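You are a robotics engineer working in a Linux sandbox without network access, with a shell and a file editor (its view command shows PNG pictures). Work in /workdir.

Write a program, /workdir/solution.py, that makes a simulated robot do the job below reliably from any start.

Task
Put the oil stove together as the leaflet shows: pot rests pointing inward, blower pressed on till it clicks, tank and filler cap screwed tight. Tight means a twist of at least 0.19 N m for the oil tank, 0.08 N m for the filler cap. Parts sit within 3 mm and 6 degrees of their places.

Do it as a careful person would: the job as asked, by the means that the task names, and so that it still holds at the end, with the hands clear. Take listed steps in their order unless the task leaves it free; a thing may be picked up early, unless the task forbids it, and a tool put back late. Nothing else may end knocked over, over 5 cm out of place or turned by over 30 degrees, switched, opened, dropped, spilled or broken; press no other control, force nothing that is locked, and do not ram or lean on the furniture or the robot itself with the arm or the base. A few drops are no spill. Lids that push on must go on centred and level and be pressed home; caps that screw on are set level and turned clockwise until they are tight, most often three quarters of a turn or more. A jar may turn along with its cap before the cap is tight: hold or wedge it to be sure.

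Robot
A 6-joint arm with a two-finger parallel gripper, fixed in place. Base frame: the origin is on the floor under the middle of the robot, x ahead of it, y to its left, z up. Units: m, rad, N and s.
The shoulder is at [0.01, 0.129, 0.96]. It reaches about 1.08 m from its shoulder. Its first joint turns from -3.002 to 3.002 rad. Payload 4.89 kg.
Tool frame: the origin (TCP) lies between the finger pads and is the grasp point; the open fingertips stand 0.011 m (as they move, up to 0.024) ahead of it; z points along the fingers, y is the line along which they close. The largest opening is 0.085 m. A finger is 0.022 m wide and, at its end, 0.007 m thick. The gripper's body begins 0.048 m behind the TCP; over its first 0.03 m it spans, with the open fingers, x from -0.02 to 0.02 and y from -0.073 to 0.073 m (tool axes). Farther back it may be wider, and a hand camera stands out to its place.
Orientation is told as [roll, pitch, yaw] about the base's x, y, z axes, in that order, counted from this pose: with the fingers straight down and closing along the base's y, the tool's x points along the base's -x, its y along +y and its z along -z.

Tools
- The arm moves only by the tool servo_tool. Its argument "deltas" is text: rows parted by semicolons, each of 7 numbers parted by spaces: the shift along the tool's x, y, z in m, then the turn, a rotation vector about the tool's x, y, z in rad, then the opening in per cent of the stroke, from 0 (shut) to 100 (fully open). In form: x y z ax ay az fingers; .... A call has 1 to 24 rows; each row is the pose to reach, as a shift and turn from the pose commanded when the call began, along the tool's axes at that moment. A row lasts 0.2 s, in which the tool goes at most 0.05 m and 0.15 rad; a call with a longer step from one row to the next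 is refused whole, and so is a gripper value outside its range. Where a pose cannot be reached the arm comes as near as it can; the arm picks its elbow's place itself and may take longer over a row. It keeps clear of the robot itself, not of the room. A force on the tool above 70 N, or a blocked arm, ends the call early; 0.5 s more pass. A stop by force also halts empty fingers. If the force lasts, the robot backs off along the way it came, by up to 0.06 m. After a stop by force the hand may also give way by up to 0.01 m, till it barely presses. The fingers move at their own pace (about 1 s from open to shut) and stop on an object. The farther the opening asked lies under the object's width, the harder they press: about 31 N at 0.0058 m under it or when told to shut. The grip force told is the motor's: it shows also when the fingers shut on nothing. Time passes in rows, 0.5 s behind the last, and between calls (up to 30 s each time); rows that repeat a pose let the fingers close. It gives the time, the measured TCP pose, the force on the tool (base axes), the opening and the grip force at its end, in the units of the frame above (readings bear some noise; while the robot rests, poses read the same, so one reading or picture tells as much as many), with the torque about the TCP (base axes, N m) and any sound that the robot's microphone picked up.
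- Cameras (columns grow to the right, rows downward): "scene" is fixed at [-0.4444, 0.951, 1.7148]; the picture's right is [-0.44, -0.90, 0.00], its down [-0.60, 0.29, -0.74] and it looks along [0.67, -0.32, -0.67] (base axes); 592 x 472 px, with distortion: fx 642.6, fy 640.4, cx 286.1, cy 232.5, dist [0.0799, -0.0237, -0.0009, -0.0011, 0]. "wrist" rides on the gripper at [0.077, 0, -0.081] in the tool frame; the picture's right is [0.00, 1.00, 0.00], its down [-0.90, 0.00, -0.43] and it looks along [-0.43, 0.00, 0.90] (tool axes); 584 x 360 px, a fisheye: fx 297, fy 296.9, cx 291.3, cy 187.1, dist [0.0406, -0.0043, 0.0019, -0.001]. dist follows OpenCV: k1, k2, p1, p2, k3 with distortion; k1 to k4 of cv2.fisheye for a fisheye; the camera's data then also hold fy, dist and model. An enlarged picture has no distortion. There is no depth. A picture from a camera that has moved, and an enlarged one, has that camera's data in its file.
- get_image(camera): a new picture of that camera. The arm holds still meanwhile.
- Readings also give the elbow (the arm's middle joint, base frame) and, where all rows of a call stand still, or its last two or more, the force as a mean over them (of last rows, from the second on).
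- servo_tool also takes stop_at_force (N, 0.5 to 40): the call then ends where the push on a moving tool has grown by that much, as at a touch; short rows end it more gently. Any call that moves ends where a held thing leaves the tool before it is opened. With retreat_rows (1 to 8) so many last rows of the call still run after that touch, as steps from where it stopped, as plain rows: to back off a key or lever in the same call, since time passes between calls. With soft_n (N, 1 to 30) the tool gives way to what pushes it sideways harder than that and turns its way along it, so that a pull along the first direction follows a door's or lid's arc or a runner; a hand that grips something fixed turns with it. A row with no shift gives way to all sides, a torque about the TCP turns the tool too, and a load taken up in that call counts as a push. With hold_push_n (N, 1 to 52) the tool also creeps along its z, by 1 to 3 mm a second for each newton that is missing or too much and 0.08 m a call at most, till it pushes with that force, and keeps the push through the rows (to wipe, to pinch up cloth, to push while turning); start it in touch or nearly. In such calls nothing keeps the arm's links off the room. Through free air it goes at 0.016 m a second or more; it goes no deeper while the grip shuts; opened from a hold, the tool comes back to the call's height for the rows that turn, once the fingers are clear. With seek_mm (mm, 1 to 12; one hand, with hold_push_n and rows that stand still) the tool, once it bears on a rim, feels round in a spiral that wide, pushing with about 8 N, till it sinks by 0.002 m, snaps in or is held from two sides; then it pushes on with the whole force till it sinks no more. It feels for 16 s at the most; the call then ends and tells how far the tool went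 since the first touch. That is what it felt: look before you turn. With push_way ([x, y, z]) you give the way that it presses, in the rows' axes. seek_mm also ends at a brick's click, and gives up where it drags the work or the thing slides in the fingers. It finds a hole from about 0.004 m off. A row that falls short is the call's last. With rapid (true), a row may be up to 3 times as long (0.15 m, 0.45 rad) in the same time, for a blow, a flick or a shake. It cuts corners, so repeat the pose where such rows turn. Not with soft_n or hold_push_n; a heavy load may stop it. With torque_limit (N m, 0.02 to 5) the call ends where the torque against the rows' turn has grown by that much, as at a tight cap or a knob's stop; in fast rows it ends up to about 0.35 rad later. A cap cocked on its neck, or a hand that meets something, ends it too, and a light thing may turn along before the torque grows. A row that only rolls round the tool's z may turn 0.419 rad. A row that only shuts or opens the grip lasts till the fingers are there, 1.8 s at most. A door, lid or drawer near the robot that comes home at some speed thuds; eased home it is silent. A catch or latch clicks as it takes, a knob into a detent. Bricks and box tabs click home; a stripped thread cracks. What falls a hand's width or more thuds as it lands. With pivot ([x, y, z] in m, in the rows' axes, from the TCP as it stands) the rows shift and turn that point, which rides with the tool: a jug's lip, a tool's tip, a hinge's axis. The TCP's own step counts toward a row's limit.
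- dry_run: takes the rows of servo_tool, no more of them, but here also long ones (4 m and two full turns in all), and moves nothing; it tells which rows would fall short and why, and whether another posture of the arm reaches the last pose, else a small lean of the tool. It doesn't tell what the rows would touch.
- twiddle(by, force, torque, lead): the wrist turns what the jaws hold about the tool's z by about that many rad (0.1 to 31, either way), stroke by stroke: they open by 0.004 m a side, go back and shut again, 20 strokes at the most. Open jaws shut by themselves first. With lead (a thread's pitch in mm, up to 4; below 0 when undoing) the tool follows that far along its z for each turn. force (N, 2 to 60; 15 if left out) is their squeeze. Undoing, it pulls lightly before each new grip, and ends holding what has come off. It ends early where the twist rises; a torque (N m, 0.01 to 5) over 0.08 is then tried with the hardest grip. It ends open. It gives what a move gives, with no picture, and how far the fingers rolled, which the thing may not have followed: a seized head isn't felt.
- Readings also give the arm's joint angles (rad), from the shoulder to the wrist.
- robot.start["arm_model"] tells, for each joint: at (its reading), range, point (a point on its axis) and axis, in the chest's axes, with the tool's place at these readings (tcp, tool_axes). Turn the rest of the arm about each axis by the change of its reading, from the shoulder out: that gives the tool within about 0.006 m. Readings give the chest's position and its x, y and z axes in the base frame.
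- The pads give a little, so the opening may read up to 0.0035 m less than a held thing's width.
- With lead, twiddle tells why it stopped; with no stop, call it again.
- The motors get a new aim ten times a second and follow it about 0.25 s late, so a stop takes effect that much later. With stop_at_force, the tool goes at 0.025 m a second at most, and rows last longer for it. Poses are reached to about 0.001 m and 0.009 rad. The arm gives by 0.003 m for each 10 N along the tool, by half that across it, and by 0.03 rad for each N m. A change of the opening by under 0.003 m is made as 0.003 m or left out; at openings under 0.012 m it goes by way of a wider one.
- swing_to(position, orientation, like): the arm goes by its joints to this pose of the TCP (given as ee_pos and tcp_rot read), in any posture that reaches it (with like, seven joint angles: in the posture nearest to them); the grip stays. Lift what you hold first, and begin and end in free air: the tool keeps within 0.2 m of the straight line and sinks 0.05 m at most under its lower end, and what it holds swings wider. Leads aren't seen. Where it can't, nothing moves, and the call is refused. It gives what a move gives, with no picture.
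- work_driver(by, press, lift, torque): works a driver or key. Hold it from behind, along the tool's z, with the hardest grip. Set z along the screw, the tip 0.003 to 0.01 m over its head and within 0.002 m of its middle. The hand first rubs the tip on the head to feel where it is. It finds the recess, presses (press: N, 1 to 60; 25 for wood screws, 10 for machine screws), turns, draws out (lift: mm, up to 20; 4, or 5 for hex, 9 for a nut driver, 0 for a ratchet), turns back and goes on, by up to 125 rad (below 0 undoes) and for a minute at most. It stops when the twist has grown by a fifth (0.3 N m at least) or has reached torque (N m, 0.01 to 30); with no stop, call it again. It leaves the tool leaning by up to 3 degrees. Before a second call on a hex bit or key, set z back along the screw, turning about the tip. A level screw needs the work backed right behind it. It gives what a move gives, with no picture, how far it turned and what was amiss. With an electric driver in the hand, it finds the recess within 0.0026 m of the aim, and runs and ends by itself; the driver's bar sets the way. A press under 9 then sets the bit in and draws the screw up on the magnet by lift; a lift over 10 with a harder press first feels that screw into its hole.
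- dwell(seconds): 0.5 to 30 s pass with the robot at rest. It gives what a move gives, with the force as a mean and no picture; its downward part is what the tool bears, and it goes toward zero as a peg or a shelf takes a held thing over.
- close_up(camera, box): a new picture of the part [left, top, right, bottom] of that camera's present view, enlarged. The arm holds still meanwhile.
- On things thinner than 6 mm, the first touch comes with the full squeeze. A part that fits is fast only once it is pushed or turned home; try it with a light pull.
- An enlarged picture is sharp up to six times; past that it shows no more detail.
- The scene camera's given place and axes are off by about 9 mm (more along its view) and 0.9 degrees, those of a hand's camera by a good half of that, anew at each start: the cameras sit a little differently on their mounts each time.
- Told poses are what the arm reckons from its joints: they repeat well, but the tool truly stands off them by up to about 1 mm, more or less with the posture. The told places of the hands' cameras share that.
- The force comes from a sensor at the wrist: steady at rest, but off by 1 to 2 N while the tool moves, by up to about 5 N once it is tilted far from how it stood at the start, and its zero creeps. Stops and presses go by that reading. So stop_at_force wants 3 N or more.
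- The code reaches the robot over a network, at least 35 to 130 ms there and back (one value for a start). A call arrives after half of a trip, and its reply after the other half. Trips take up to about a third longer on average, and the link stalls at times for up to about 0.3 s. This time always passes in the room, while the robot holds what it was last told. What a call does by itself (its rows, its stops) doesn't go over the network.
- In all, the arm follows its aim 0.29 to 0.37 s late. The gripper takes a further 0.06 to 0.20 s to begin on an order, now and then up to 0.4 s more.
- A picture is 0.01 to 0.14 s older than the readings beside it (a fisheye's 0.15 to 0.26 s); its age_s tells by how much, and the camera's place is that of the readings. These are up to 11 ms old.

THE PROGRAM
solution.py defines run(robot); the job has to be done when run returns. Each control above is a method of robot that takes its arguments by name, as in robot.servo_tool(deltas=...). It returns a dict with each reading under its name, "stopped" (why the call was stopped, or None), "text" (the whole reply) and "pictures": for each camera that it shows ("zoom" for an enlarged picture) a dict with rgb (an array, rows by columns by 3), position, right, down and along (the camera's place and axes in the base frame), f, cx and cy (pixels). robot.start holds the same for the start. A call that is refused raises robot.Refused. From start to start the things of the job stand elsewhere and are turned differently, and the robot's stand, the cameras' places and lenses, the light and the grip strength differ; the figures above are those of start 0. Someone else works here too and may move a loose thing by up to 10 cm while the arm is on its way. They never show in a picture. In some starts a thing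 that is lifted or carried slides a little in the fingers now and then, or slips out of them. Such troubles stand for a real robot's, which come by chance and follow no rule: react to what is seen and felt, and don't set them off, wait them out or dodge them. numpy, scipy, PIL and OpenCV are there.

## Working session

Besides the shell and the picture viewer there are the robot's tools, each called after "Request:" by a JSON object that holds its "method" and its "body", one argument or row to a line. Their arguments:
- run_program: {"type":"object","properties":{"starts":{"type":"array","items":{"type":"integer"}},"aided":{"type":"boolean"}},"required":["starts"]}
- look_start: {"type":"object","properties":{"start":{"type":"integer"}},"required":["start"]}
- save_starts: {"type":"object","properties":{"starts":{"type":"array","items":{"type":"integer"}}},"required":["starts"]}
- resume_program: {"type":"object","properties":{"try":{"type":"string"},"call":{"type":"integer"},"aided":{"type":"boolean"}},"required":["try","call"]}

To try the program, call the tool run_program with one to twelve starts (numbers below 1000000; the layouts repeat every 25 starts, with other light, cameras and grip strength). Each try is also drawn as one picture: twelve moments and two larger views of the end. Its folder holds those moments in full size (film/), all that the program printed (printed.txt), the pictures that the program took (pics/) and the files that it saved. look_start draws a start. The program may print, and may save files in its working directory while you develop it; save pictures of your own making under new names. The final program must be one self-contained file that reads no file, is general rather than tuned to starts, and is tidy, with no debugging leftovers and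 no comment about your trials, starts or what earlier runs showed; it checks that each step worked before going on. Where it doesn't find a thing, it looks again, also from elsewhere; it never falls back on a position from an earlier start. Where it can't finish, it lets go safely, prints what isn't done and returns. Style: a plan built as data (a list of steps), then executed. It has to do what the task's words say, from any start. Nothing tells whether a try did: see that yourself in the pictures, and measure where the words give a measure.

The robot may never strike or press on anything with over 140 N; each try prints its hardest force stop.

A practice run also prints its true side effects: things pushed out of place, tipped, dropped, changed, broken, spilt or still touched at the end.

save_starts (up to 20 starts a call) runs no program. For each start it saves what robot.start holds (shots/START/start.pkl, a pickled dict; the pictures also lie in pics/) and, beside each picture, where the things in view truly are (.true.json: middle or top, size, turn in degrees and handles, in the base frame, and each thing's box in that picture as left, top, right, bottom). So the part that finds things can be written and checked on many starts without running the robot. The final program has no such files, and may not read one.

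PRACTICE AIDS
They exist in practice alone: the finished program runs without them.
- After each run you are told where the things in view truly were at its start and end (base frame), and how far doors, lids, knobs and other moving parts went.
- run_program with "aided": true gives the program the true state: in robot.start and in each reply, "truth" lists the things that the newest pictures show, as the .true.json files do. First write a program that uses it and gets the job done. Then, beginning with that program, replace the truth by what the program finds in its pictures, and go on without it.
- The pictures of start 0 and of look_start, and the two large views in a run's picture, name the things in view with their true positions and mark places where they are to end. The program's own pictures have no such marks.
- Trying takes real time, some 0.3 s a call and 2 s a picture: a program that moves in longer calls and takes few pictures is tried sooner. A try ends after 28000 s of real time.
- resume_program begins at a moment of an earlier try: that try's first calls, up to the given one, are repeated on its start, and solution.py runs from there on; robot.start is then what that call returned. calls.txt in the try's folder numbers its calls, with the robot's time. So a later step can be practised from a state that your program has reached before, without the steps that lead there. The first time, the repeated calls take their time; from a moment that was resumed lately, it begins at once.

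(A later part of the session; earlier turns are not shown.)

```bash
cd /workdir && ls && wc -l src/*.py && cat mk.sh && cat dev/log.py dev/sub.py dev/sum.sh dev/show.sh dev/e5.py
```

```text
base_fit.pkl
dev
grip.pkl
load.py
m2.py
m3.py
m4.py
meas.pkl
meas.py
mk.sh
mont.py
o1.txt
o2.txt
pics
runs
shots
solution.py
src
src_old
start0
t.py
t2.py
tp.py
v
xlib.py
   79 src/10_geom.py
  230 src/20_shapes.py
  377 src/30_vision.py
  136 src/40_arm.py
   94 src/50_bench.py
  167 src/60_grasps.py
   38 src/70_plan.py
  157 src/80_hand.py
  179 src/85_eyes.py
  272 src/90_job.py
 1729 total
#!/bin/bash
# usage: mk.sh [extra files]
cd /workdir; cat src/*.py "$@" > solution.py; python -c "import ast;ast.parse(open('solution.py').read())"


import pickle, time, sys
_n=[0];JOB=[None];_t0=time.time();_F=open('log.txt','w')
def _fmt(a):
    if isinstance(a,np.ndarray):
        if a.shape==(4,4): return '<%s mm %s deg>'%(' '.join('%.1f'%x for x in a[:3,3]*1000),' '.join('%.1f'%x for x in rotation_vector(a)/DEG))
        return '['+' '.join('%.3g'%x for x in a.ravel())+']'
    if isinstance(a,(float,np.floating)): return '%.4g'%a
    return str(a)
_print=print
def print(*a):
    _print(*a);_print('!!',*a,file=_F,flush=True)
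def log(*args,view=None):
    tag=''
    if view is not None:
        _n[0]+=1;tag=' #%d'%_n[0]
        im=view.rgb[...,::-1].copy();things=JOB[0].bench.things
        for t in things:
            tr=Tracing(t,view,[o for o in things if o is not t],400)
            if len(tr.points)<3: continue
            tr.update(np.eye(4));off,st=tr.match(2.)
            for p,o,s in zip(tr.pixels,off,st): cv2.circle(im,tuple(np.round(p*16).astype(int)),14,(0,255,0) if abs(o)<1.5 and s>.2 else (0,0,255),-1,cv2.LINE_AA,4)
        cv2.imwrite('o%03d.jpg'%_n[0],im)
    _print(' '.join(_fmt(a) for a in args)+tag,file=_F,flush=True)
def save(job,name):
    h=job.hand;g=h.grip
    pickle.dump(dict(things=[(t.name,t.pose,PLAN.index(t.step) if t.step else None,t.seat) for t in job.bench.things],z=job.bench.z,inner=job.bench.inner,hue=job.eyes.hue,ahead=job.eyes.ahead,mount=job.eyes.mount.correction,held=job.bench.things.index(h.held) if h.held else None,in_hand=h.in_hand,grip=g and (g.tool,g.width,g.cost,g.back,g.blind),g=job.arm.grip,start={k:v for k,v in job.arm.robot.start.items()}),open(name,'wb'))
def restore(robot,name):
    S=pickle.load(open(name,'rb'));robot.start=S['start'];job=Job(robot);JOB[0]=job
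    job.bench.things=[Thing(t[0],t[1],None if t[2] is None else PLAN[t[2]],*t[3:]) for t in S['things']]
    job.bench.z,job.bench.inner,job.eyes.hue,job.eyes.mount.correction=S['z'],S['inner'],S['hue'],S['mount']
    job.eyes.ahead=S.get('ahead',job.eyes.ahead)
    job.arm.grip=S['g'];job.arm.rest()
    if S['held'] is not None: h=job.hand;h.held=job.bench.things[S['held']];h.in_hand=S['in_hand'];h.grip=Grip(*S['grip'])
    return job
def tail(job):
    return ' | '.join(l for l in job.arm.text.split('\n') if not l.startswith(('clock','ee_pos','tcp_rot','ft_force','wrist_torque','opening','grasp_force','joint','elbow','chest','mean force')))[:260]
def tru(robot,*names):
    r=robot.get_image(camera='scene')
    log('   truth',[(t['name'],t['centre'],t['yaw'],t['tilt']) for t in r.get('truth',[]) if any(n in t['name'] for n in names)])
def clock(job):
    return job.arm.text.split('clock')[1].split('\n')[0]
def sub(p,a,b):
    s=open('/workdir/src/'+p).read();assert a in s,(p,a);open('/workdir/src/'+p,'w').write(s.replace(a,b,1))
def between(p,a,z,b):
    s=open('/workdir/src/'+p).read();i=s.index(a);j=s.index(z,i) if z else len(s);open('/workdir/src/'+p,'w').write(s[:i]+b+s[j:])
#!/bin/bash
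# brief summary of the logs of a run
for d in "$@"; do echo "$d: $(grep -c . $d/log.txt) lines; $(grep -e '^pushed' -e '^remote' -e '^lost' -e '^gone' $d/log.txt | cut -c1-70 | tr '\n' ';')"; grep '^!!' $d/log.txt | uniq -c | cut -c1-150; done
#!/bin/bash
# show.sh dir pattern nlines
grep -m1 -A${3:-30} -e "$2" runs/$1/log.txt | cut -c1-${4:-170} | grep -v -e ^gripped -e ^confirm | awk '/^(snug|pull)/{printf "%s ",$2;next}1'

def run(robot):
    global TRIES;TRIES=2
    job=restore(robot,'/workdir/runs/015_start1/state0.pkl')
    for i in (8,9):
        log('==',PLAN[i].title,clock(job));save(job,'state%d.pkl'%i)
        print(job.do(PLAN[i]))
        tru(robot,PLAN[i].part)
    h=job.hand;part=job.bench.named('cap')[0]
    h.take(part,h.grip);out=[]
    for k in range(12):
        h.follow([job.arm.pose@turn(z=.04)]*2);out.append(job.arm.torque[2])
    log(np.array(out),job.arm.heard);h.release()
```

```bash
cd /workdir && cat src/10_geom.py src/20_shapes.py
```

```text
"""Puts the oil stove together in the order of its leaflet.

The parts are found and measured by fitting their known shapes to the pictures of the hand's
camera.  Each step of PLAN brings one part upright into the hand, lines it up over its seat by
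sight, seats it by feel, and looks at the result.  Poses are 4x4 matrices; units are m, rad, N.
"""
import functools
import itertools
from dataclasses import dataclass

import cv2
import numpy as np
from numpy.linalg import inv, norm
from scipy.ndimage import maximum_filter
from scipy.spatial import ConvexHull, cKDTree
from scipy.spatial.transform import Rotation

MM = 0.001
DEG = np.pi / 180


class Setback(Exception):
    """Something did not go as planned; the step can be taken up again."""


# ------------------------------------------------------------------------------------ geometry

def shift(x=0.0, y=0.0, z=0.0):
    pose = np.eye(4)
    pose[:3, 3] = x, y, z
    return pose


def turn(x=0.0, y=0.0, z=0.0):
    """The rotation with this rotation vector."""
    pose = np.eye(4)
    pose[:3, :3] = Rotation.from_rotvec([x, y, z]).as_matrix()
    return pose


def apply(pose, points):
    return points @ pose[:3, :3].T + pose[:3, 3]


def rotation_vector(pose):
    return Rotation.from_matrix(pose[..., :3, :3]).as_rotvec()


def gap(first, second):
    """Distance and angle between two poses."""
    step = inv(first) @ second
    return norm(step[:3, 3]), norm(rotation_vector(step))


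def line(start, end, step=0.04, angle_step=0.12):
    """Poses on the straight way from start (left out) to end."""
    distance, angle = gap(start, end)
    count = max(1, int(np.ceil(max(distance / step, angle / angle_step))))
    whole = inv(start) @ end
    return [start @ shift(*whole[:3, 3] * part) @ turn(*rotation_vector(whole) * part)
            for part in np.arange(1, count + 1) / count]


def resample(poses, step, angle_step):
    """The way through these poses (the first left out) in steps no longer than this."""
    return [pose for start, end in zip(poses, poses[1:]) for pose in line(start, end, step, angle_step)]


def lean(pose):
    """Angle between a pose's z axis and the vertical."""
    return np.arccos(np.clip(pose[2, 2], -1, 1))


def heading(pose):
    return np.arctan2(pose[1, 0], pose[0, 0])


FINGERS_DOWN = np.diag([-1.0, 1.0, -1.0, 1.0])


# -------------------------------------------------------------------------------------- shapes
# Shapes are drawn in mm, as stacks of rings.  A part's frame is at its foot with z up, as it
# sits on the finished stove.  The base's x points to the valve, a pot rest's x along its fin.

def outline(corners, phase=0.0):
    angles = phase + np.arange(corners) * 2 * np.pi / corners
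    return np.c_[np.cos(angles), np.sin(angles)]


def square(half, rounding=0.0):
    corners = outline(4, np.pi / 4) * np.sqrt(2) * (half - rounding)
    if not rounding:
        return corners
    return np.repeat(corners, 3, axis=0) + rounding * outline(8)[[0, 1, 2, 2, 3, 4, 4, 5, 6, 6, 7, 0]]


def loft(section, profile, place=np.eye(4)):
    """The solid swept by a section as it is scaled and raised by the profile's (scale, z)."""
    return apply(place, np.array([np.c_[section * scale, np.full(len(section), z)] for scale, z in profile]))


def lathe(profile, x=0.0):
    return loft(outline(40) * 1.002, profile, shift(x))


def prism(section, low, high, place=np.eye(4)):
    middle = np.mean(section, axis=0)
    return loft(section - middle, [(0, low), (1, low), (1, high), (0, high)], place @ shift(*middle))


def plate(corners, half_thickness):
    """A flat piece with these (x, z) corners."""
    return prism(np.array(corners, float), -half_thickness, half_thickness, turn(x=90 * DEG))


def pipe(start, end, radius):
    way = np.subtract(end, start)
    place = shift(*start) @ turn(z=np.arctan2(way[1], way[0])) @ turn(y=np.arccos(way[2] / norm(way)))
    return prism(outline(8) * radius, 0, norm(way), place)


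def thinned(points, spacing):
    """Indices of one point from each cube of this size."""
    return np.unique(np.floor(points / spacing), axis=0, return_index=True)[1]


class Shape:
    """Faces, edge samples and surface points of a rigid thing made of (paint, solid) pieces.

    Pieces without paint only count as obstacles.
    """

    def __init__(self, *pieces):
        self.solids = [solid * MM for paint, solid in pieces if paint]
        faces, edges, skin, paints = [], [], [], []
        for paint, solid in pieces:
            rings, onward = solid * MM, np.roll(solid * MM, -1, axis=1)
            quads = np.stack([rings[:-1], onward[:-1], onward[1:], rings[1:]], axis=2)
            normals = np.cross(quads[:, :, 2] - quads[:, :, 0], quads[:, :, 3] - quads[:, :, 1])
            normals /= norm(normals, axis=2, keepdims=True)
            skin.append(np.vstack([self.cover(quad) for quad in quads.reshape(-1, 4, 3)]))
            paints += [paint] * len(skin[-1])
            if paint:
                faces.append(np.concatenate([quads, normals[:, :, None]], axis=2).reshape(-1, 5, 3))
                for ends, axis in ((rings[1:], 1), (onward[:-1], 0)):
                    edge = np.stack([rings[:-1], ends, normals, np.roll(normals, 1, axis)], axis=2)
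                    edges.append(edge.reshape(-1, 4, 3))
        faces, edges, skin = np.vstack(faces), np.vstack(edges), np.vstack(skin)
        self.quads, self.normals = faces[:, :4], faces[:, 4]
        keep = thinned(skin, 3.5 * MM)
        self.skin, self.paints = skin[keep], np.array(paints)[keep]
        self.corners = np.vstack([solid.reshape(-1, 3) for solid in self.solids])
        self.centre = (self.corners.min(axis=0) + self.corners.max(axis=0)) / 2
        self.radius = norm(self.corners - self.centre, axis=1).max()
        self.hub = self.skin[self.paints == max(set(paints), key=paints.count)].mean(axis=0) * [0, 0, 1]
        self.tree = cKDTree(self.skin)
        self.spheres = np.pad(self.skin[thinned(self.skin, 9 * MM)], ((0, 0), (0, 1)), constant_values=1 * MM)

        lengths, bends = norm(edges[:, 1] - edges[:, 0], axis=1), np.sum(edges[:, 2] * edges[:, 3], axis=1)
        spacing = min(self.radius / 50, 2 * MM)
        counts = np.where((lengths > 1e-6) & (bends < 0.9999), np.ceil(lengths / spacing), 0).astype(int)
        edges = np.repeat(edges, counts, axis=0)
        parts = np.concatenate([(np.arange(count) + 0.5) / count for count in counts if count])
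        self.edge_ways = edges[:, 1] - edges[:, 0]
        self.edge_points = edges[:, 0] + parts[:, None] * self.edge_ways
        self.edge_sides = edges[:, 2:]
        self.edge_sharp = np.repeat(bends < 0.64, counts)

    @staticmethod
    def cover(quad):
        a, b, c, d = quad
        across = np.linspace(0, 1, int(max(norm(b - a), norm(c - d)) / (3 * MM)) + 2)[:, None, None]
        along = np.linspace(0, 1, int(norm(d - a) / (3 * MM)) + 2)[None, :, None]
        return ((a + (b - a) * across) * (1 - along) + (d + (c - d) * across) * along).reshape(-1, 3)

    def distances(self, points, limits):
        """Distance of the points from the surface; exact only where it is under their limits."""
        found = norm(points - np.clip(points, self.tree.mins, self.tree.maxes), axis=1)
        found[found < limits] = self.tree.query(points[found < limits], eps=0.03)[0]
        return found

    def contours(self, eye):
        """Indices of the edge samples that are outlines or creases as seen from the eye."""
        facing = np.einsum("nij,nj->ni", self.edge_sides, eye - self.edge_points) > 0
        return np.flatnonzero((facing[:, 0] != facing[:, 1]) | (self.edge_sharp & facing[:, 0]))

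    def hides(self, eye, points):
        """Which of the points this shape hides from the eye."""
        rays = points - eye
        lengths = norm(rays, axis=1)
        near = norm(np.cross(rays, self.centre - eye), axis=1) < self.radius * lengths
        hidden = np.zeros(len(points), bool)
        if near.any():
            depths = np.sum((self.quads[:, 0] - eye) * self.normals, axis=1)
            quads, normals, rays = self.quads[depths < 0] - eye, self.normals[depths < 0], rays[near]
            hit = depths[depths < 0] / np.minimum(rays @ normals.T, -1e-12) < 1 - 1.5 * MM / lengths[near, None]
            for corner in range(4):
                hit &= rays @ np.cross(quads[:, corner - 1], quads[:, corner]).T <= 1e-15
            hidden[near] = hit.any(axis=1)
        return hidden


def base_shape():
    socket = [(0, 25), (1, 25), (1, 85), (0.85, 85), (0.85, 26), (0, 26)]
    feed = [(165, 10, 80), (120, 45, 66), (60, 45, 57), (35, 35, 50)]
    return Shape(
        ("grey", prism(square(12.5, 2), -190, 190, shift(z=12.5) @ turn(y=90 * DEG))),
        ("grey", prism(square(12.5, 2), -115, 115, shift(z=12.5) @ turn(x=90 * DEG))),
        ("grey", lathe([(0, 25), (50, 25), (50, 70), (45.6, 70), (45.6, 30), (11, 30), (11, 47), (9.1, 50), (0, 50)])),
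        *[("grey", loft(square(12.3, 1.5), socket, shift(*84 * way))) for way in outline(4)],
        ("grey", lathe([(0, 25), (19, 25), (19, 29), (14, 29), (14, 46.3), (12, 50), (0, 50)], -165)),
        ("grey", lathe([(0, 25), (8, 25), (8, 68), (0, 68)], 165)),
        ("brass", prism(outline(6, 30 * DEG) * 12, 68, 93, shift(165))),
        ("brass", lathe([(0, 93), (3.9, 93), (3.9, 101), (0, 101)], 165)),
        *[("", pipe(start, end, 4)) for start, end in zip(feed, feed[1:])])


def tube_shape(inner, outer, height):
    return Shape(("grey", lathe([(inner, 0), (outer, 0), (outer, height), (inner, height), (inner, 0)])))


SHAPES = {
    "base": base_shape(),
    "leaflet": Shape(("paper", plate([(0, 2), (3, 0), (137, 265), (134, 267)], 210)),
                     ("", plate([(0, 0), (193, 0), (136, 260), (130, 260)], 200))),
    "block": Shape(("wood", prism(square(1) * [120, 35], 0, 36))),
    "sleeve": tube_shape(42.3, 44.7, 108),
    "tank": Shape(("red", lathe([(0, 0), (28, 0), (28, 74.6), (26.9, 76), (12.8, 83), (0, 83)])),
                  ("grey", lathe([(0, 83), (11.8, 83), (11.8, 93.6), (0, 93.6)]))),
    "blower": Shape(("grey", lathe([(14.5, 0), (20, 0), (20, 23), (14.5, 23), (14.5, 0)])),
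                    ("blue", lathe([(0, 23), (20, 23), (27, 30), (27, 81.5), (25.5, 84), (0, 84)]))),
    "head": Shape(("brass", lathe([(0, 0), (9.6, 0), (10.6, 1.5), (10.6, 13.7), (19.9, 13.7), (19.9, 22.9),
                                   (13.9, 26), (7, 26.8), (0, 27)]))),
    "pot rest": Shape(("grey", prism(square(9.75), 0, 31.7)),
                      ("grey", loft(square(12.4, 2), [(0, 31.7), (1, 31.7), (1, 100.5), (0.9, 102), (0, 102)])),
                      ("grey", plate([(-12.3, 102), (12.4, 102), (12.4, 110), (-12.3, 110)], 2.9)),
                      ("grey", plate([(12.4, 76.4), (56, 98.2), (56, 110), (12.4, 110)], 2.9))),
    "riser": tube_shape(11.7, 15, 70),
    "cap": Shape(("grey", lathe([(0, 12), (12.5, 12), (12.5, 0), (16.9, 0), (16.9, 14), (15.9, 15), (0, 15)]))),
}
FIXTURES = ("base", "leaflet", "block")
COUNTS = {name: 4 if name == "pot rest" else 1 for name in SHAPES}
BASE_FEET = 2 * MM

# The ways in which a thing can rest on the bench, as turns from upright.
UPRIGHT, LYING, INVERTED = np.eye(4), turn(y=90 * DEG), turn(y=180 * DEG)
RESTING = {
    "base": [UPRIGHT], "leaflet": [UPRIGHT], "block": [UPRIGHT],
    "sleeve": [UPRIGHT, LYING],
    "tank": [UPRIGHT, LYING, INVERTED],
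    "blower": [UPRIGHT, LYING, INVERTED],
    "head": [UPRIGHT, turn(y=54 * DEG), LYING, INVERTED],
    "pot rest": [UPRIGHT, turn(x=90 * DEG), turn(x=-90 * DEG), turn(y=-90 * DEG)],
    "riser": [UPRIGHT, LYING],
    "cap": [UPRIGHT, LYING, INVERTED],
}


def is_round(name):
    return name not in FIXTURES + ("pot rest",)


def stance(name, resting):
    """The pose of a thing that rests so on the plane z = 0, the middle of its axis over the origin."""
    shape = SHAPES[name]
    x, y, _ = apply(resting, shape.centre * [0, 0, 1])
    return shift(-x, -y, BASE_FEET * (name == "base") - apply(resting, shape.corners)[:, 2].min()) @ resting


def headings(name, resting, count):
    """The turns about the vertical that make a difference to a thing resting so."""
    if is_round(name) and abs(resting[2, 2]) > 0.99:
        return [0.0]
    return np.arange(count) * 2 * np.pi / count


@dataclass(eq=False)
class Thing:
    name: str
    pose: np.ndarray
    step: object = None      # the step that has put it on the stove
    seat: np.ndarray = None  # its place there, in the frame of the thing that carries it

    @property
    def shape(self):
        return SHAPES[self.name]

    @property
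    def centre(self):
        return apply(self.pose, self.shape.centre)


@functools.cache
def hand_spheres(opening):
    """The hand as spheres (x, y, z, radius) in the tool's frame: the fingers, and the rest."""
    half, tip = opening / 2 / MM, fingertip(opening) / MM

    def rod(start, end, count, xs, radius):
        return [(x, side * y, z, radius) for y, z in np.linspace(start, end, count) for x in xs for side in (1, -1)]

    fingers = (rod((half + 3.6, tip - 3.5), (half + 3.6, tip - 34), 6, (-7.5, -2.5, 2.5, 7.5), 3.6)
               + rod((half + 9, tip - 12), (half + 9, tip - 36), 4, (-4.5, 4.5), 5.8)
               + rod((half + 7, tip - 45), (14, -77), 5, (-12, 0, 12), 7)
               + rod((half + 25, tip - 49), (55 + half / 4, -63 - half * 0.58), 5, (-7, 7), 8)
               + rod((11, -70), (22, -90), 2, (0,), 21))
    body = (rod((20, -118), (20, -118), 1, (-20, 20), 18) + rod((6, -97), (6, -112), 2, (-42,), 18)
            + [(81, 0, -102, 23), (55, 0, -116, 15), (0, 0, -140, 42), (0, 0, -172, 44), (0, 0, -205, 46)])
    return np.array(fingers) * MM, np.array(body) * MM
```

```bash
cd /workdir && cat src/60_grasps.py src/70_plan.py
```

```text
# -------------------------------------------------------------------------------------- grasps

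CAMERA = np.array([0.077, 0, -0.081])
SPINS = 24
STEEPEST = 62 * DEG
LIFT = 25 * MM
HOVER = 6 * MM


@dataclass(eq=False)
class Grip:
    """One way to hold a part: the tool's pose in the part's frame, and the width between the pads."""
    tool: np.ndarray
    width: float
    cost: float
    back: float   # how far the fingers draw back to be clear of the part
    blind: bool   # the camera looks along the part, and sees neither its lean nor what is under it

    @property
    def opening(self):
        return min(STROKE, self.width + (0.022 if self.width < 0.01 else 0.016))


def grips(name, width, holds, places=(np.eye(4),), cost=0.0):
    """Grips at these (height on the part, depth between the pads), at all leans about the closing line."""
    found, shape, width = [], SHAPES[name], width * MM
    for (order, (height, bite)), place, degrees in itertools.product(enumerate(holds), places, range(-180, 180, 10)):
        tool = (place @ shift(z=height * MM) @ turn(y=degrees * DEG) @ FINGERS_DOWN
                @ shift(z=bite * MM - fingertip(width)))
        back = fingertip(width) - apply(inv(tool), shape.corners)[:, 2].min() + 15 * MM
        sight = apply(tool, CAMERA) - [0, 0, shape.centre[2]]
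        blind = abs(sight[2]) > np.cos(22 * DEG) * norm(sight)
        grip = Grip(tool, width, cost + 0.08 * order + 0.3 * blind, np.clip(back, 0.04, 0.09), blind)
        poses = np.array([tool @ shift(z=-part * grip.back) for part in np.linspace(0, 1, 6)])
        spheres = spheres_at(poses, np.vstack(hand_spheres(grip.opening))).reshape(-1, 4)
        if np.min(shape.distances(spheres[:, :3], spheres[:, 3] + 0.01) - spheres[:, 3]) > 3 * MM:
            found.append(grip)
    return found


BOTH_WAYS = (np.eye(4), turn(z=np.pi))
GRIPS = {
    "riser": grips("riser", 30, [(55, 15), (48, 10), (35, 6), (15, 8)]),
    "head": grips("head", 39.8, [(18.3, 12), (18.3, 8), (18.3, 4)]),
    "sleeve": grips("sleeve", 2.4, [(94, 12), (96, 7), (14, 8)], [way @ shift(y=43.5 * MM) for way in BOTH_WAYS]),
    "pot rest": (grips("pot rest", 24.8, [(85, 15), (85, 8), (62, 6)], BOTH_WAYS)
                 + grips("pot rest", 24.8, [(52, 12), (54, 4)], [turn(z=90 * DEG) @ way for way in BOTH_WAYS], 0.4)
                 + grips("pot rest", 5.8, [(100, 12), (100, 6)], [shift(38 * MM) @ way for way in BOTH_WAYS], 0.8)),
    "blower": grips("blower", 54, [(58, 18), (52, 16), (52, 8), (72, 7), (40, 7)]),
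    "tank": grips("tank", 56, [(56, 18), (46, 16), (46, 8), (64, 7), (28, 7), (12, 6)]),
    "cap": grips("cap", 33.8, [(8, 5.5), (10, 4.5), (12, 3), (7.5, 8), (3, 3)]),
}


def spun(name, pose):
    """All the poses in which a part would look the same as in this one."""
    count = SPINS if is_round(name) else 1
    return np.array([pose @ turn(z=2 * np.pi * i / count) for i in range(count)])


@dataclass
class Move:
    """Taking a part, as it lies in the source pose, with this grip and leaving it in the goal pose."""
    cost: float
    grip: Grip
    source: np.ndarray
    goal: np.ndarray
    final: bool          # the goal is its seat
    stroke: float = 0.0  # how far the grip can turn it there


class Planner:
    """Chooses grips and resting places that the arm can reach without touching anything."""

    def __init__(self, bench):
        self.bench, self.kinematics = bench, bench.kinematics

    def costs(self, part, grip, poses, lift):
        """How awkward it is to take or leave the part in each of these poses; infinite if impossible."""
        tools = poses @ grip.tool
        tilts = np.arccos(np.clip(-tools[:, 2, 2], -1, 1))
        costs, usable = np.full(len(tools), np.inf), np.flatnonzero(tilts < STEEPEST)
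        if not len(usable):
            return costs
        tools = tools[usable]
        farther = tools.copy()
        farther[:, :2, 3] *= 1.005
        stages = np.array([tools, tools @ shift(z=-grip.back / 3), tools @ shift(z=-grip.back),
                           shift(z=lift) @ tools, farther])
        angles, within = self.kinematics.solve(stages)
        angles = angles.reshape(5, -1, 6)
        within = within.reshape(5, -1).all(axis=0) & (np.ptp(angles, axis=0).max(axis=1) < 1)
        if within.any():
            spheres = [self.bench.robot_spheres(stages[stage, within], opening) for stage, opening in (
                (0, grip.opening), (1, grip.opening), (2, grip.opening), (0, grip.width), (3, grip.width))]
            room = self.bench.room(np.hstack(spheres), self.bench.besides(part))
            cost = tilts[usable[within]] + 0.05 * abs(angles[0, within, 5]) + 0.6 * np.exp(-abs(room) / (4 * MM))
            costs[usable[within]] = np.where(room > 2 * MM, cost, np.inf)
        return costs

    def takes(self, part, pose):
        """For each grip that can take the part from this pose: its cost, and the pose as it meets it."""
        poses, found = spun(part.name, pose), {}
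        for grip in GRIPS[part.name]:
            costs = self.costs(part, grip, poses, LIFT) + grip.cost
            if np.isfinite(costs.min()):
                found[grip] = costs.min(), poses[np.argmin(costs)]
        return found

    def best_move(self, part, takes, goals, lift, final):
        moves = []
        for grip, (cost, source) in takes.items():
            costs = self.costs(part, grip, goals, lift)
            if np.isfinite(costs.min()):
                moves.append(Move(cost + (1 + final) * costs.min(), grip, source, goals[np.argmin(costs)], final))
        return min(moves, key=lambda move: move.cost, default=None)

    def stroke(self, part, grip, seat, lift):
        """The longest clockwise turn that a grip can give a part on its seat: first pose, angle, cost."""
        poses = spun(part.name, seat)[::-1]
        costs = self.costs(part, grip, poses, lift)
        runs = [np.argmin(np.r_[np.roll(np.isfinite(costs), -first), False]) for first in range(SPINS)]
        first, count = np.argmax(runs), max(runs)
        if count < 4:
            return seat, 0.0, np.inf
        return poses[first], (count - 1) * 2 * np.pi / SPINS, np.roll(costs, -first)[:count].mean() + 3 / count

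    def seating(self, part, takes, seats, step):
        """The best move that brings the part straight to one of its seats, if there is one."""
        lift = step.entry + HOVER
        takes = {grip: take for grip, take in takes.items() if not grip.blind}
        if not step.twist:
            return self.best_move(part, takes, np.vstack([spun(part.name, seat) for seat in seats]), lift, True)
        moves = []
        for grip, (cost, source) in takes.items():
            if -grip.tool[2, 2] > np.cos(35 * DEG):
                goal, angle, turning = self.stroke(part, grip, seats[0], lift)
                if angle:
                    moves.append(Move(cost + 2 * turning, grip, source, goal, True, angle))
        return min(moves, key=lambda move: move.cost, default=None)

    def resting_places(self, part, upright):
        """Sets of poses in which to set a part down: upright, or lying with its top rather towards the robot."""
        spots = self.bench.free_spots(part)
        if upright:
            for spot in spots[:4]:
                yield np.vstack([spun(part.name, spot @ turn(z=yaw) @ stance(part.name, UPRIGHT))
                                 for yaw in headings(part.name, UPRIGHT, 12)])
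            return
        lying = [resting for resting in RESTING[part.name] if abs(resting[2, 2]) < 0.9][:2]
        for spot, degrees, resting in itertools.product(spots[:3], (180, 125, -125, 80, -80), lying):
            yaw = degrees * DEG - np.arctan2(resting[1, 2], resting[0, 2])
            yield spun(part.name, self.kinematics.facing(spot[:3, 3]) @ turn(z=yaw) @ stance(part.name, resting))

    def next_move(self, part, seats, step, pose=None, rests=(0, 1, 2)):
        """The first move of the shortest way to a seat, with one of these numbers of rests on the bench."""
        takes = self.takes(part, part.pose if pose is None else pose)
        for count in rests if takes else ():
            if count == 0 and (move := self.seating(part, takes, seats, step)):
                return move
            for goals in self.resting_places(part, count == 1) if count else ():
                move = self.best_move(part, takes, goals, LIFT, False)
                if move and self.next_move(part, seats, step, move.goal, (0,) if count == 1 else (1,)):
                    return move
        return None


# ---------------------------------------------------------------------------------------- plan

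@dataclass(eq=False)
class Step:
    title: str
    part: str
    onto: str           # the thing that carries the part
    seats: list         # the poses in which the part may end, in that thing's frame
    entry: float        # how far above its seat the part first meets it
    press: float = 0.0  # the push that clicks it home
    twist: float = 0.0  # the twist that counts as tight
    thread: float = 0.0  # how far above its seat the thread takes


SOCKETS = [turn(z=quarter * 90 * DEG) @ shift(-84 * MM, 0, 54.7 * MM) for quarter in range(4)]

PLAN = [
    Step("air riser onto the peg", "riser", "base", [shift(z=30 * MM)], 20 * MM),
    Step("burner head into the riser", "head", "riser", [shift(z=56.3 * MM)], 13.7 * MM),
    Step("flame sleeve into the bowl", "sleeve", "base", [shift(z=30 * MM)], 40 * MM),
    *[Step(f"pot rest {number} into a socket, fin inward", "pot rest", "base", SOCKETS, 30.3 * MM)
      for number in (1, 2, 3, 4)],
    Step("blower pressed onto the spigot", "blower", "base", [shift(-165 * MM, 0, 29 * MM)], 21 * MM, press=35),
    Step("oil tank screwed onto the valve", "tank", "base", [shift(165 * MM, 0, 93 * MM)], 8 * MM, twist=0.19, thread=4.5 * MM),
    Step("filler cap screwed onto the tank", "cap", "tank", [shift(z=83.5 * MM)], 10 * MM, twist=0.08, thread=4.5 * MM),
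]


def stove_before(step, base):
    """The things that make up the stove when a step comes, and a seat for that step's part."""
    stove = [base]
    for earlier in PLAN[:PLAN.index(step) + 1]:
        carrier = next(thing for thing in stove if thing.name == earlier.onto)
        number = sum(thing.name == earlier.part for thing in stove)
        stove.append(Thing(earlier.part, carrier.pose @ earlier.seats[number]))
    return stove[:-1], stove[-1].pose
```

```bash
cd /workdir && cat src/80_hand.py
```

```text
# ---------------------------------------------------------------------------------------- hand

def about_vertical(point, angle):
    """The motion that turns things about the vertical through a point."""
    return shift(*point) @ turn(z=angle) @ shift(*-point)


class Hand:
    """Moves the tool about the bench, with or without a part in its fingers."""

    def __init__(self, arm, bench):
        self.arm, self.bench = arm, bench
        self.held = None     # the part in the fingers
        self.grip = None     # the way in which it was taken
        self.in_hand = None  # its pose in the tool's frame

    def holding(self, pose):
        """The tool's pose when the held part has this one."""
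        return pose @ inv(self.in_hand)

    def follow(self, poses, **options):
        stopped = self.arm.follow(poses, **options)
        if self.held:
            self.held.pose = self.arm.pose @ self.in_hand
            if "left the tool" in (stopped or "") or self.arm.opening < self.grip.width - 5 * MM:
                part, self.held = self.held, None
                self.bench.things.remove(part)
                log("lost", part.pose, stopped, self.arm.opening, self.arm.heard)
                raise Setback(f"the {part.name} slipped out of the fingers")
        return stopped

    def travel(self, goal):
        """Takes the tool to a pose in free air, around everything; more slowly when it carries a part."""
        if not self.bench.kinematics.solve(goal)[1][0]:
            raise Setback("a pose is out of reach")
        way = self.bench.route(self.arm.pose, goal, self.arm.grip, self.held)
        if self.held:
            way = resample([self.arm.pose, *way], 0.025, 0.12)
        stopped = self.follow(way)
        if stopped or gap(self.arm.pose, goal)[0] > 8 * MM:
            raise Setback(f"the arm was held up on its way ({stopped})")

    def glide(self, goal):
        """A short straight move in free air."""
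        stopped = self.follow(line(self.arm.pose, goal, 0.015, 0.06) + [goal])
        if stopped:
            raise Setback(f"the arm was held up ({stopped})")

    def home_in(self, goal):
        """Takes out the arm's play: glides to the goal until the tool is measured to be there."""
        for _ in range(3):
            if gap(self.arm.pose, goal)[0] > 0.35 * MM:
                self.glide(goal)

    def creep(self, goal, force, step=2 * MM):
        """A slow straight move that ends at a touch; returns whether it did."""
        return bool(self.follow(line(self.arm.pose, goal, step), stop_at_force=force))

    def push(self, poses, force, **options):
        """Goes through the poses while pushing straight down."""
        return self.follow(poses, hold_push_n=force, push_way=(-self.arm.pose[2, :3]).tolist(), **options)

    def withdraw(self):
        """Draws the open fingers back and up from where they are."""
        for back, up in (0.03, 0), (0, 0.08):
            goal = self.bench.kinematics.within_reach(shift(z=up) @ self.arm.pose @ shift(z=-back))
            self.follow(line(self.arm.pose, goal, 0.015))

    def take(self, part, grip):
        """Goes on to a part from the stand-off and shuts the fingers on it."""
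        self.glide(part.pose @ grip.tool @ shift(z=-grip.back))
        if self.creep(part.pose @ grip.tool, 6, 5 * MM):
            raise Setback(f"the fingers met something on the way to the {part.name}")
        self.held, self.grip, self.in_hand = part, grip, inv(grip.tool)
        self.shut()

    def shut(self):
        self.arm.grip = max(self.grip.width - 10 * MM, 0)
        self.follow([self.arm.pose])
        log("gripped", self.arm.opening, self.grip.width)
        if abs(self.arm.opening - self.grip.width) > 3 * MM:
            raise Setback(f"the {self.release().name} does not lie right between the fingers")

    def open(self):
        part, self.held = self.held, None
        self.arm.set_grip(self.grip.opening)
        return part

    def release(self):
        part = self.open()
        self.glide(self.arm.pose @ shift(z=-self.grip.back))
        return part

    def pull_holds(self, hanging):
        """Tries with a light pull whether the held part is fast; hanging is the force as it hangs free."""
        height = self.arm.pose[2, 3]
        for _ in range(12):
            rise = np.clip((self.arm.force[2] - hanging + 6) * ARM_GIVE / 2, 1 * MM, 3 * MM)
            self.follow([shift(z=rise) @ self.arm.pose] * 3)
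            log("pull", self.arm.force[2] - hanging, self.arm.pose[2, 3] - height)
            if self.arm.pose[2, 3] > height + 4 * MM:
                break
            if self.arm.force[2] < hanging - 5:
                return True
        return False

    def wring(self, angle, twist):
        """One clockwise stroke about the held part's axis under a light push; returns whether it met this twist."""
        count = int(angle / 0.125) + 1
        poses = [about_vertical(self.held.pose[:3, 3], -angle * (index + 1) / count) @ self.arm.pose
                 for index in range(count)]
        stopped = self.push(poses + poses[-1:], 4, torque_limit=twist)
        log("wring", angle, self.held.pose, self.arm.force, self.arm.torque, (stopped or "")[:50])
        return bool(stopped)

    def twist_on(self, part):
        """The wrist's reading of the twist about a part's axis."""
        lever = self.arm.pose[:3, 3] - part.pose[:3, 3]
        return self.arm.torque[2] + np.cross(lever, self.arm.force)[2]

    def tighten(self, angle, twist):
        """Turns the held part on in small steps until it takes this twist, and opens; returns the twist it took."""
        part, slack = self.held, self.twist_on(self.held)
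        for _ in range(int(min(angle, 1.0) / 0.04)):
            self.follow([about_vertical(part.pose[:3, 3], -0.04) @ self.arm.pose] * 2)
            loaded = self.twist_on(part)
            log("snug", loaded - slack)
            if loaded - slack > twist:
                break
        self.open()
        log("twist", loaded - self.twist_on(part), self.arm.heard)
        return loaded - self.twist_on(part)

    def take_again(self, part, tool):
        """Turns the open fingers back round a part to this pose of the tool, and shuts them."""
        back = (heading(tool @ self.in_hand) - heading(self.arm.pose @ self.in_hand) + 0.2) % (2 * np.pi) - 0.2
        axis = (tool @ self.in_hand)[:3, 3]
        self.follow([about_vertical(axis, -left) @ tool for left in np.linspace(back, 0, int(abs(back) / 0.13) + 2)])
        self.home_in(tool)
        log("again", inv(tool) @ self.arm.pose)
        self.held = part
        self.shut()

    def press_on(self, part, force):
        """Presses on the top of a part with the shut fingertips."""
        fingers = hand_spheres(0.0)[0]
        tips = apply(self.arm.pose, fingers[:, :3] * [1, 0, 1])
        top = apply(part.pose, np.array([0, 0, part.shape.corners[:, 2].max()]))
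        touch = shift(*top - tips[np.argmin(tips[:, 2])] + [0, 0, fingers[0, 3]]) @ self.arm.pose
        self.withdraw()
        self.arm.set_grip(0.0)
        self.travel(shift(z=LIFT) @ touch)
        if self.creep(shift(z=-5 * MM) @ touch, 5):
            self.push([self.arm.pose] * 8, force)
        self.glide(shift(z=LIFT) @ touch)
```

```bash
cd /workdir && cat src/90_job.py
```

```text
# ----------------------------------------------------------------------------------------- job

TRIES = 8
MOST_TURNS = 6


class Job:
    """Carries out the steps of the plan."""

    def __init__(self, robot):
        self.arm = Arm(robot)
        self.bench = Bench(self.arm.kinematics)
        self.planner = Planner(self.bench)
        self.hand = Hand(self.arm, self.bench)
        self.eyes = Eyes(robot, self.hand)
        self.troubles = (Setback, robot.Refused)
        self.step = PLAN[0]
        self.unchecked = set({step.part: step for step in PLAN}.values())  # for being out of reach when they come
        self.source = None   # where the held part was taken from
        self.hanging = 0.0   # the upward force on the tool while that part hangs free over its seat

    def done(self, step):
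        return any(thing.step is step for thing in self.bench.things)

    def free_seats(self, step):
        carriers = [thing for thing in self.bench.named(step.onto) if thing.step or thing.name == "base"]
        taken = [thing.pose[:3, 3] for thing in self.bench.named(step.part) if thing.step]
        seats = [carrier.pose @ seat for carrier in carriers for seat in step.seats]
        return [seat for seat in seats if all(norm(seat[:3, 3] - place) > 0.01 for place in taken)]

    def seat_under(self, part, step):
        """The seat that a part has entered, if any."""
        for seat in self.free_seats(step):
            x, y, z = part.pose[:3, 3] - seat[:3, 3]
            if np.hypot(x, y) < 4 * MM and -5 * MM < z < step.entry - 2 * MM and lean(part.pose) < 8 * DEG:
                return seat
        return None

    # Single actions

    def grasp(self, part, move):
        part.pose, self.source, self.arm.grip = move.source, move.source, move.grip.opening
        self.hand.travel(part.pose @ move.grip.tool @ shift(z=-move.grip.back))
        self.eyes.see_loose(part)
        self.hand.take(part, move.grip)

    def lift(self):
        if self.hand.creep(shift(z=LIFT) @ self.arm.pose, 14, 5 * MM):
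            raise Setback(f"the {self.hand.release().name} is caught on something")
        self.eyes.see_held(self.eyes.look())

    def lower(self, goal):
        """Sets the held part down where it is just over the goal, and lets go of it."""
        self.hand.creep(self.hand.holding(shift(z=4 * MM) @ goal), 6, 4 * MM)
        self.hand.creep(self.hand.holding(shift(z=-4 * MM) @ goal), 4, 0.8 * MM)
        log("put down", self.hand.held.pose[2, 3] - goal[2, 3], self.arm.force)
        self.hand.held.pose = goal
        return self.hand.release()

    def relocate(self, part, move):
        """Sets a part down elsewhere on the bench, or in another way."""
        self.grasp(part, move)
        self.lift()
        self.hand.travel(self.hand.holding(shift(z=LIFT) @ move.goal))
        self.eyes.see_held(self.eyes.look())
        self.hand.glide(self.hand.holding(shift(z=LIFT) @ move.goal))
        self.eyes.see_loose(self.lower(move.goal))

    def line_up(self, step, carrier, seat):
        """Holds the part just over a seat of its carrier, by sight."""
        hand, hover = self.hand, shift(z=step.entry + HOVER)
        hand.travel(hand.holding(hover @ carrier.pose @ seat))
        for _ in range(3):
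            view = self.eyes.look()
            self.eyes.see_held(view)
            if not self.eyes.see_carrier(carrier, [view], 1 * MM):
                raise Setback(f"the {carrier.name} is not where it was")
            distance, angle = gap(self.arm.pose, hand.holding(hover @ carrier.pose @ seat))
            if distance < 1.5 * MM and angle < 0.02:
                break
            hand.glide(hand.holding(hover @ carrier.pose @ seat))
        self.hanging = self.arm.force[2]
        hand.home_in(hand.holding(shift(z=step.entry + 2.5 * MM) @ carrier.pose @ seat))

    def insert(self, step, goal):
        """Lowers the held part onto its seat, feeling round for it if need be; returns whether it went in."""
        hand = self.hand
        deep_enough = goal[2, 3] + min(step.thread + 5 * MM, (step.thread + step.entry) / 2)
        hand.creep(hand.holding(shift(z=-4 * MM) @ goal), 6, 1.5 * MM)
        log("inserted", inv(goal) @ hand.held.pose, self.arm.force)
        for rows, options in (6, {}), (2, {"seek_mm": 3}):
            if hand.held.pose[2, 3] > deep_enough:
                hand.push([self.arm.pose] * rows, 11, **options)
                log("pushed", inv(goal) @ hand.held.pose, self.arm.force, tail(self))
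        return hand.held.pose[2, 3] < deep_enough + 0.5 * MM

    def bring_to_seat(self, step, carrier, seat):
        for _ in range(3):
            self.line_up(step, carrier, seat)
            if self.insert(step, carrier.pose @ seat):
                return
            self.hand.glide(self.hand.holding(shift(z=step.entry + HOVER) @ carrier.pose @ seat))
        raise Setback(f"the {step.part} does not go onto its seat")

    def press(self, step):
        """Presses the held part home: in the fingers, and then from above if they cannot hold against it."""
        hand, self.arm.heard = self.hand, ""
        for force in np.array([0.4, 0.55, 0.7]) * step.press:
            if "snap" not in self.arm.heard:
                hand.push([self.arm.pose] * 6, force)
                log("press", force, hand.held.pose, self.arm.force, self.arm.heard)
        fast = hand.pull_holds(self.hanging)
        if not fast:
            hand.creep(shift(z=-10 * MM) @ self.arm.pose, 5, 1 * MM)
        part = hand.release()
        if not fast:
            self.arm.heard = ""
            hand.press_on(part, step.press)
            if "snap" not in self.arm.heard:
                raise Setback(f"the {part.name} has not clicked")

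    def screw(self, step, angle):
        """Turns the held part clockwise, in strokes of this angle, until it is tight."""
        hand, part, first, resists = self.hand, self.hand.held, self.arm.pose, False
        for count in range(int(MOST_TURNS * 2 * np.pi / angle) + 2):
            if not resists:
                resists = hand.wring(angle, 1.5 * step.twist)
                if count == 0 and not hand.pull_holds(self.hanging):
                    raise Setback(f"the thread of the {part.name} has not taken")
                hand.open()
            elif hand.tighten(angle, 1.6 * step.twist + 0.06) > 1.3 * step.twist + 0.04:
                hand.glide(self.arm.pose @ shift(z=-hand.grip.back))
                return
            else:
                resists = False
            sunk = min(step.thread * (count + 1) * angle / (3 * 2 * np.pi), step.thread)
            hand.take_again(part, shift(z=-sunk) @ first)
        raise Setback(f"the {part.name} does not get tight")

    # Steps

    def choose(self, step):
        """The part for a step, and the next move for it; parts that can go straight to a seat come first."""
        parts = sorted((part for part in self.bench.named(step.part) if not part.step),
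                       key=lambda part: (self.seat_under(part, step) is None, norm(part.centre[:2])))
        seats = self.free_seats(step)
        if not parts or not seats:
            raise Setback(f"the {step.onto if parts else step.part} is not to be seen")
        for rests, part in itertools.product((0, 1, 2), parts):
            under = self.seat_under(part, step)
            if move := self.planner.next_move(part, seats if under is None else [under], step, rests=(rests,)):
                if under is not None and move.final:
                    move.source = shift(z=part.pose[2, 3] - under[2, 3]) @ move.goal
                log("move", move.final, move.source, move.grip.tool, move.goal)
                return part, move
        raise Setback(f"the arm cannot get at the {step.part}")

    def fetch_early(self):
        """Brings in the parts that the growing stove would put out of the arm's reach."""
        for step in [step for step in PLAN if step in self.unchecked]:
            stove, seat = stove_before(step, self.bench.named("base")[0])
            later = Bench(self.bench.kinematics, self.bench.z, stove + self.bench.named("leaflet"))
            remote = [part for part in self.bench.named(step.part)
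                      if not part.step and not Planner(later).takes(part, part.pose)]
            for part in remote:
                log("remote", part.name)
                if move := self.planner.next_move(part, [seat], step, rests=(1, 2)):
                    self.relocate(part, move)
            if not remote:
                self.unchecked.remove(step)

    def attempt(self, step):
        self.fetch_early()
        part, move = self.choose(step)
        for _ in range(3):
            if not move.final:
                self.relocate(part, move)
                part, move = self.choose(step)
        if not move.final:
            raise Setback(f"the {part.name} cannot be taken in a way that suits its seat")
        carrier = self.bench.named(step.onto)[0]
        seat = inv(carrier.pose) @ move.goal
        self.grasp(part, move)
        if self.seat_under(part, step) is None:
            self.lift()
            self.bring_to_seat(step, carrier, seat)
        elif not step.twist:
            self.insert(step, move.goal)
        if step.press:
            self.press(step)
        elif step.twist:
            self.screw(step, move.stroke)
        else:
            self.hand.release()
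        if not (self.eyes.see_seated(part, carrier, seat, [self.eyes.look()])
                or self.eyes.see_seated(part, carrier, seat, self.eyes.circle(part.centre, 0.16, FOUR_SIDES))):
            raise Setback(f"the {part.name} does not sit right")
        part.step, part.seat = step, seat

    def let_go(self, step):
        """Leaves a held part on its seat or where it came from, and draws the hand back."""
        hand = self.hand
        if hand.held and self.seat_under(hand.held, step) is not None:
            hand.release()
        elif hand.held:
            hand.travel(hand.holding(shift(z=LIFT) @ self.source))
            self.lower(self.source)
        hand.withdraw()
        self.arm.set_grip(STROKE)

    def persist(self, title, action, remedy):
        """Tries an action until it works, with the remedy after each setback; returns whether it did."""
        for number in range(TRIES):
            try:
                if number:
                    remedy()
                action(number)
                return True
            except self.troubles as trouble:
                print(f"{title}: {trouble}")
        return False

    def begin(self):
        return self.persist("first look", lambda number: self.eyes.get_bearings(55 if number else 40),
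                            self.hand.withdraw)

    def do(self, step):
        def recover():
            point = self.arm.pose[:3, 3]
            self.let_go(step)
            self.eyes.look_for_things(point)

        log("==", step.title, clock(self)); save(self, "state%d.pkl" % PLAN.index(step))
        self.step = step
        return self.done(step) or self.persist(step.title, lambda number: self.attempt(step), recover)

    def inspect(self):
        """Looks the stove over from all sides; parts that are seen to be out of place count as not done."""
        def look_over(number):
            views = self.eyes.circle(self.bench.named("base")[0].centre + [0, 0, 0.05], 0.22, FOUR_SIDES)
            for part in [thing for thing in self.bench.things if thing.step]:
                showing = in_sight(part, views, self.bench.besides(part))
                carrier = self.bench.named(part.step.onto)[0]
                if showing and not self.eyes.see_seated(part, carrier, part.seat, showing):
                    print(f"last look: the {part.name} does not sit right")
                    part.step = None

        log("== inspect", clock(self))
        self.persist("last look", look_over, self.hand.withdraw)
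        return all(self.done(step) for step in PLAN)

    def finish(self):
        """Leaves the hand empty and clear of everything."""
        def set_down_here():
            if self.hand.held:
                self.hand.creep(shift(z=self.bench.z - self.arm.pose[2, 3]) @ self.arm.pose, 5, 4 * MM)
                self.hand.open()

        self.persist("letting go", lambda number: self.let_go(self.step), set_down_here)


def run(robot):
    job = Job(robot); JOB[0] = job
    if job.begin():
        for _ in range(2):
            if not all(job.do(step) for step in PLAN) or job.inspect():
                break
    job.finish()
    left = [step.title for step in PLAN if not job.done(step)]
    print("Not done: " + "; ".join(left) if left else "The stove is put together.")
```

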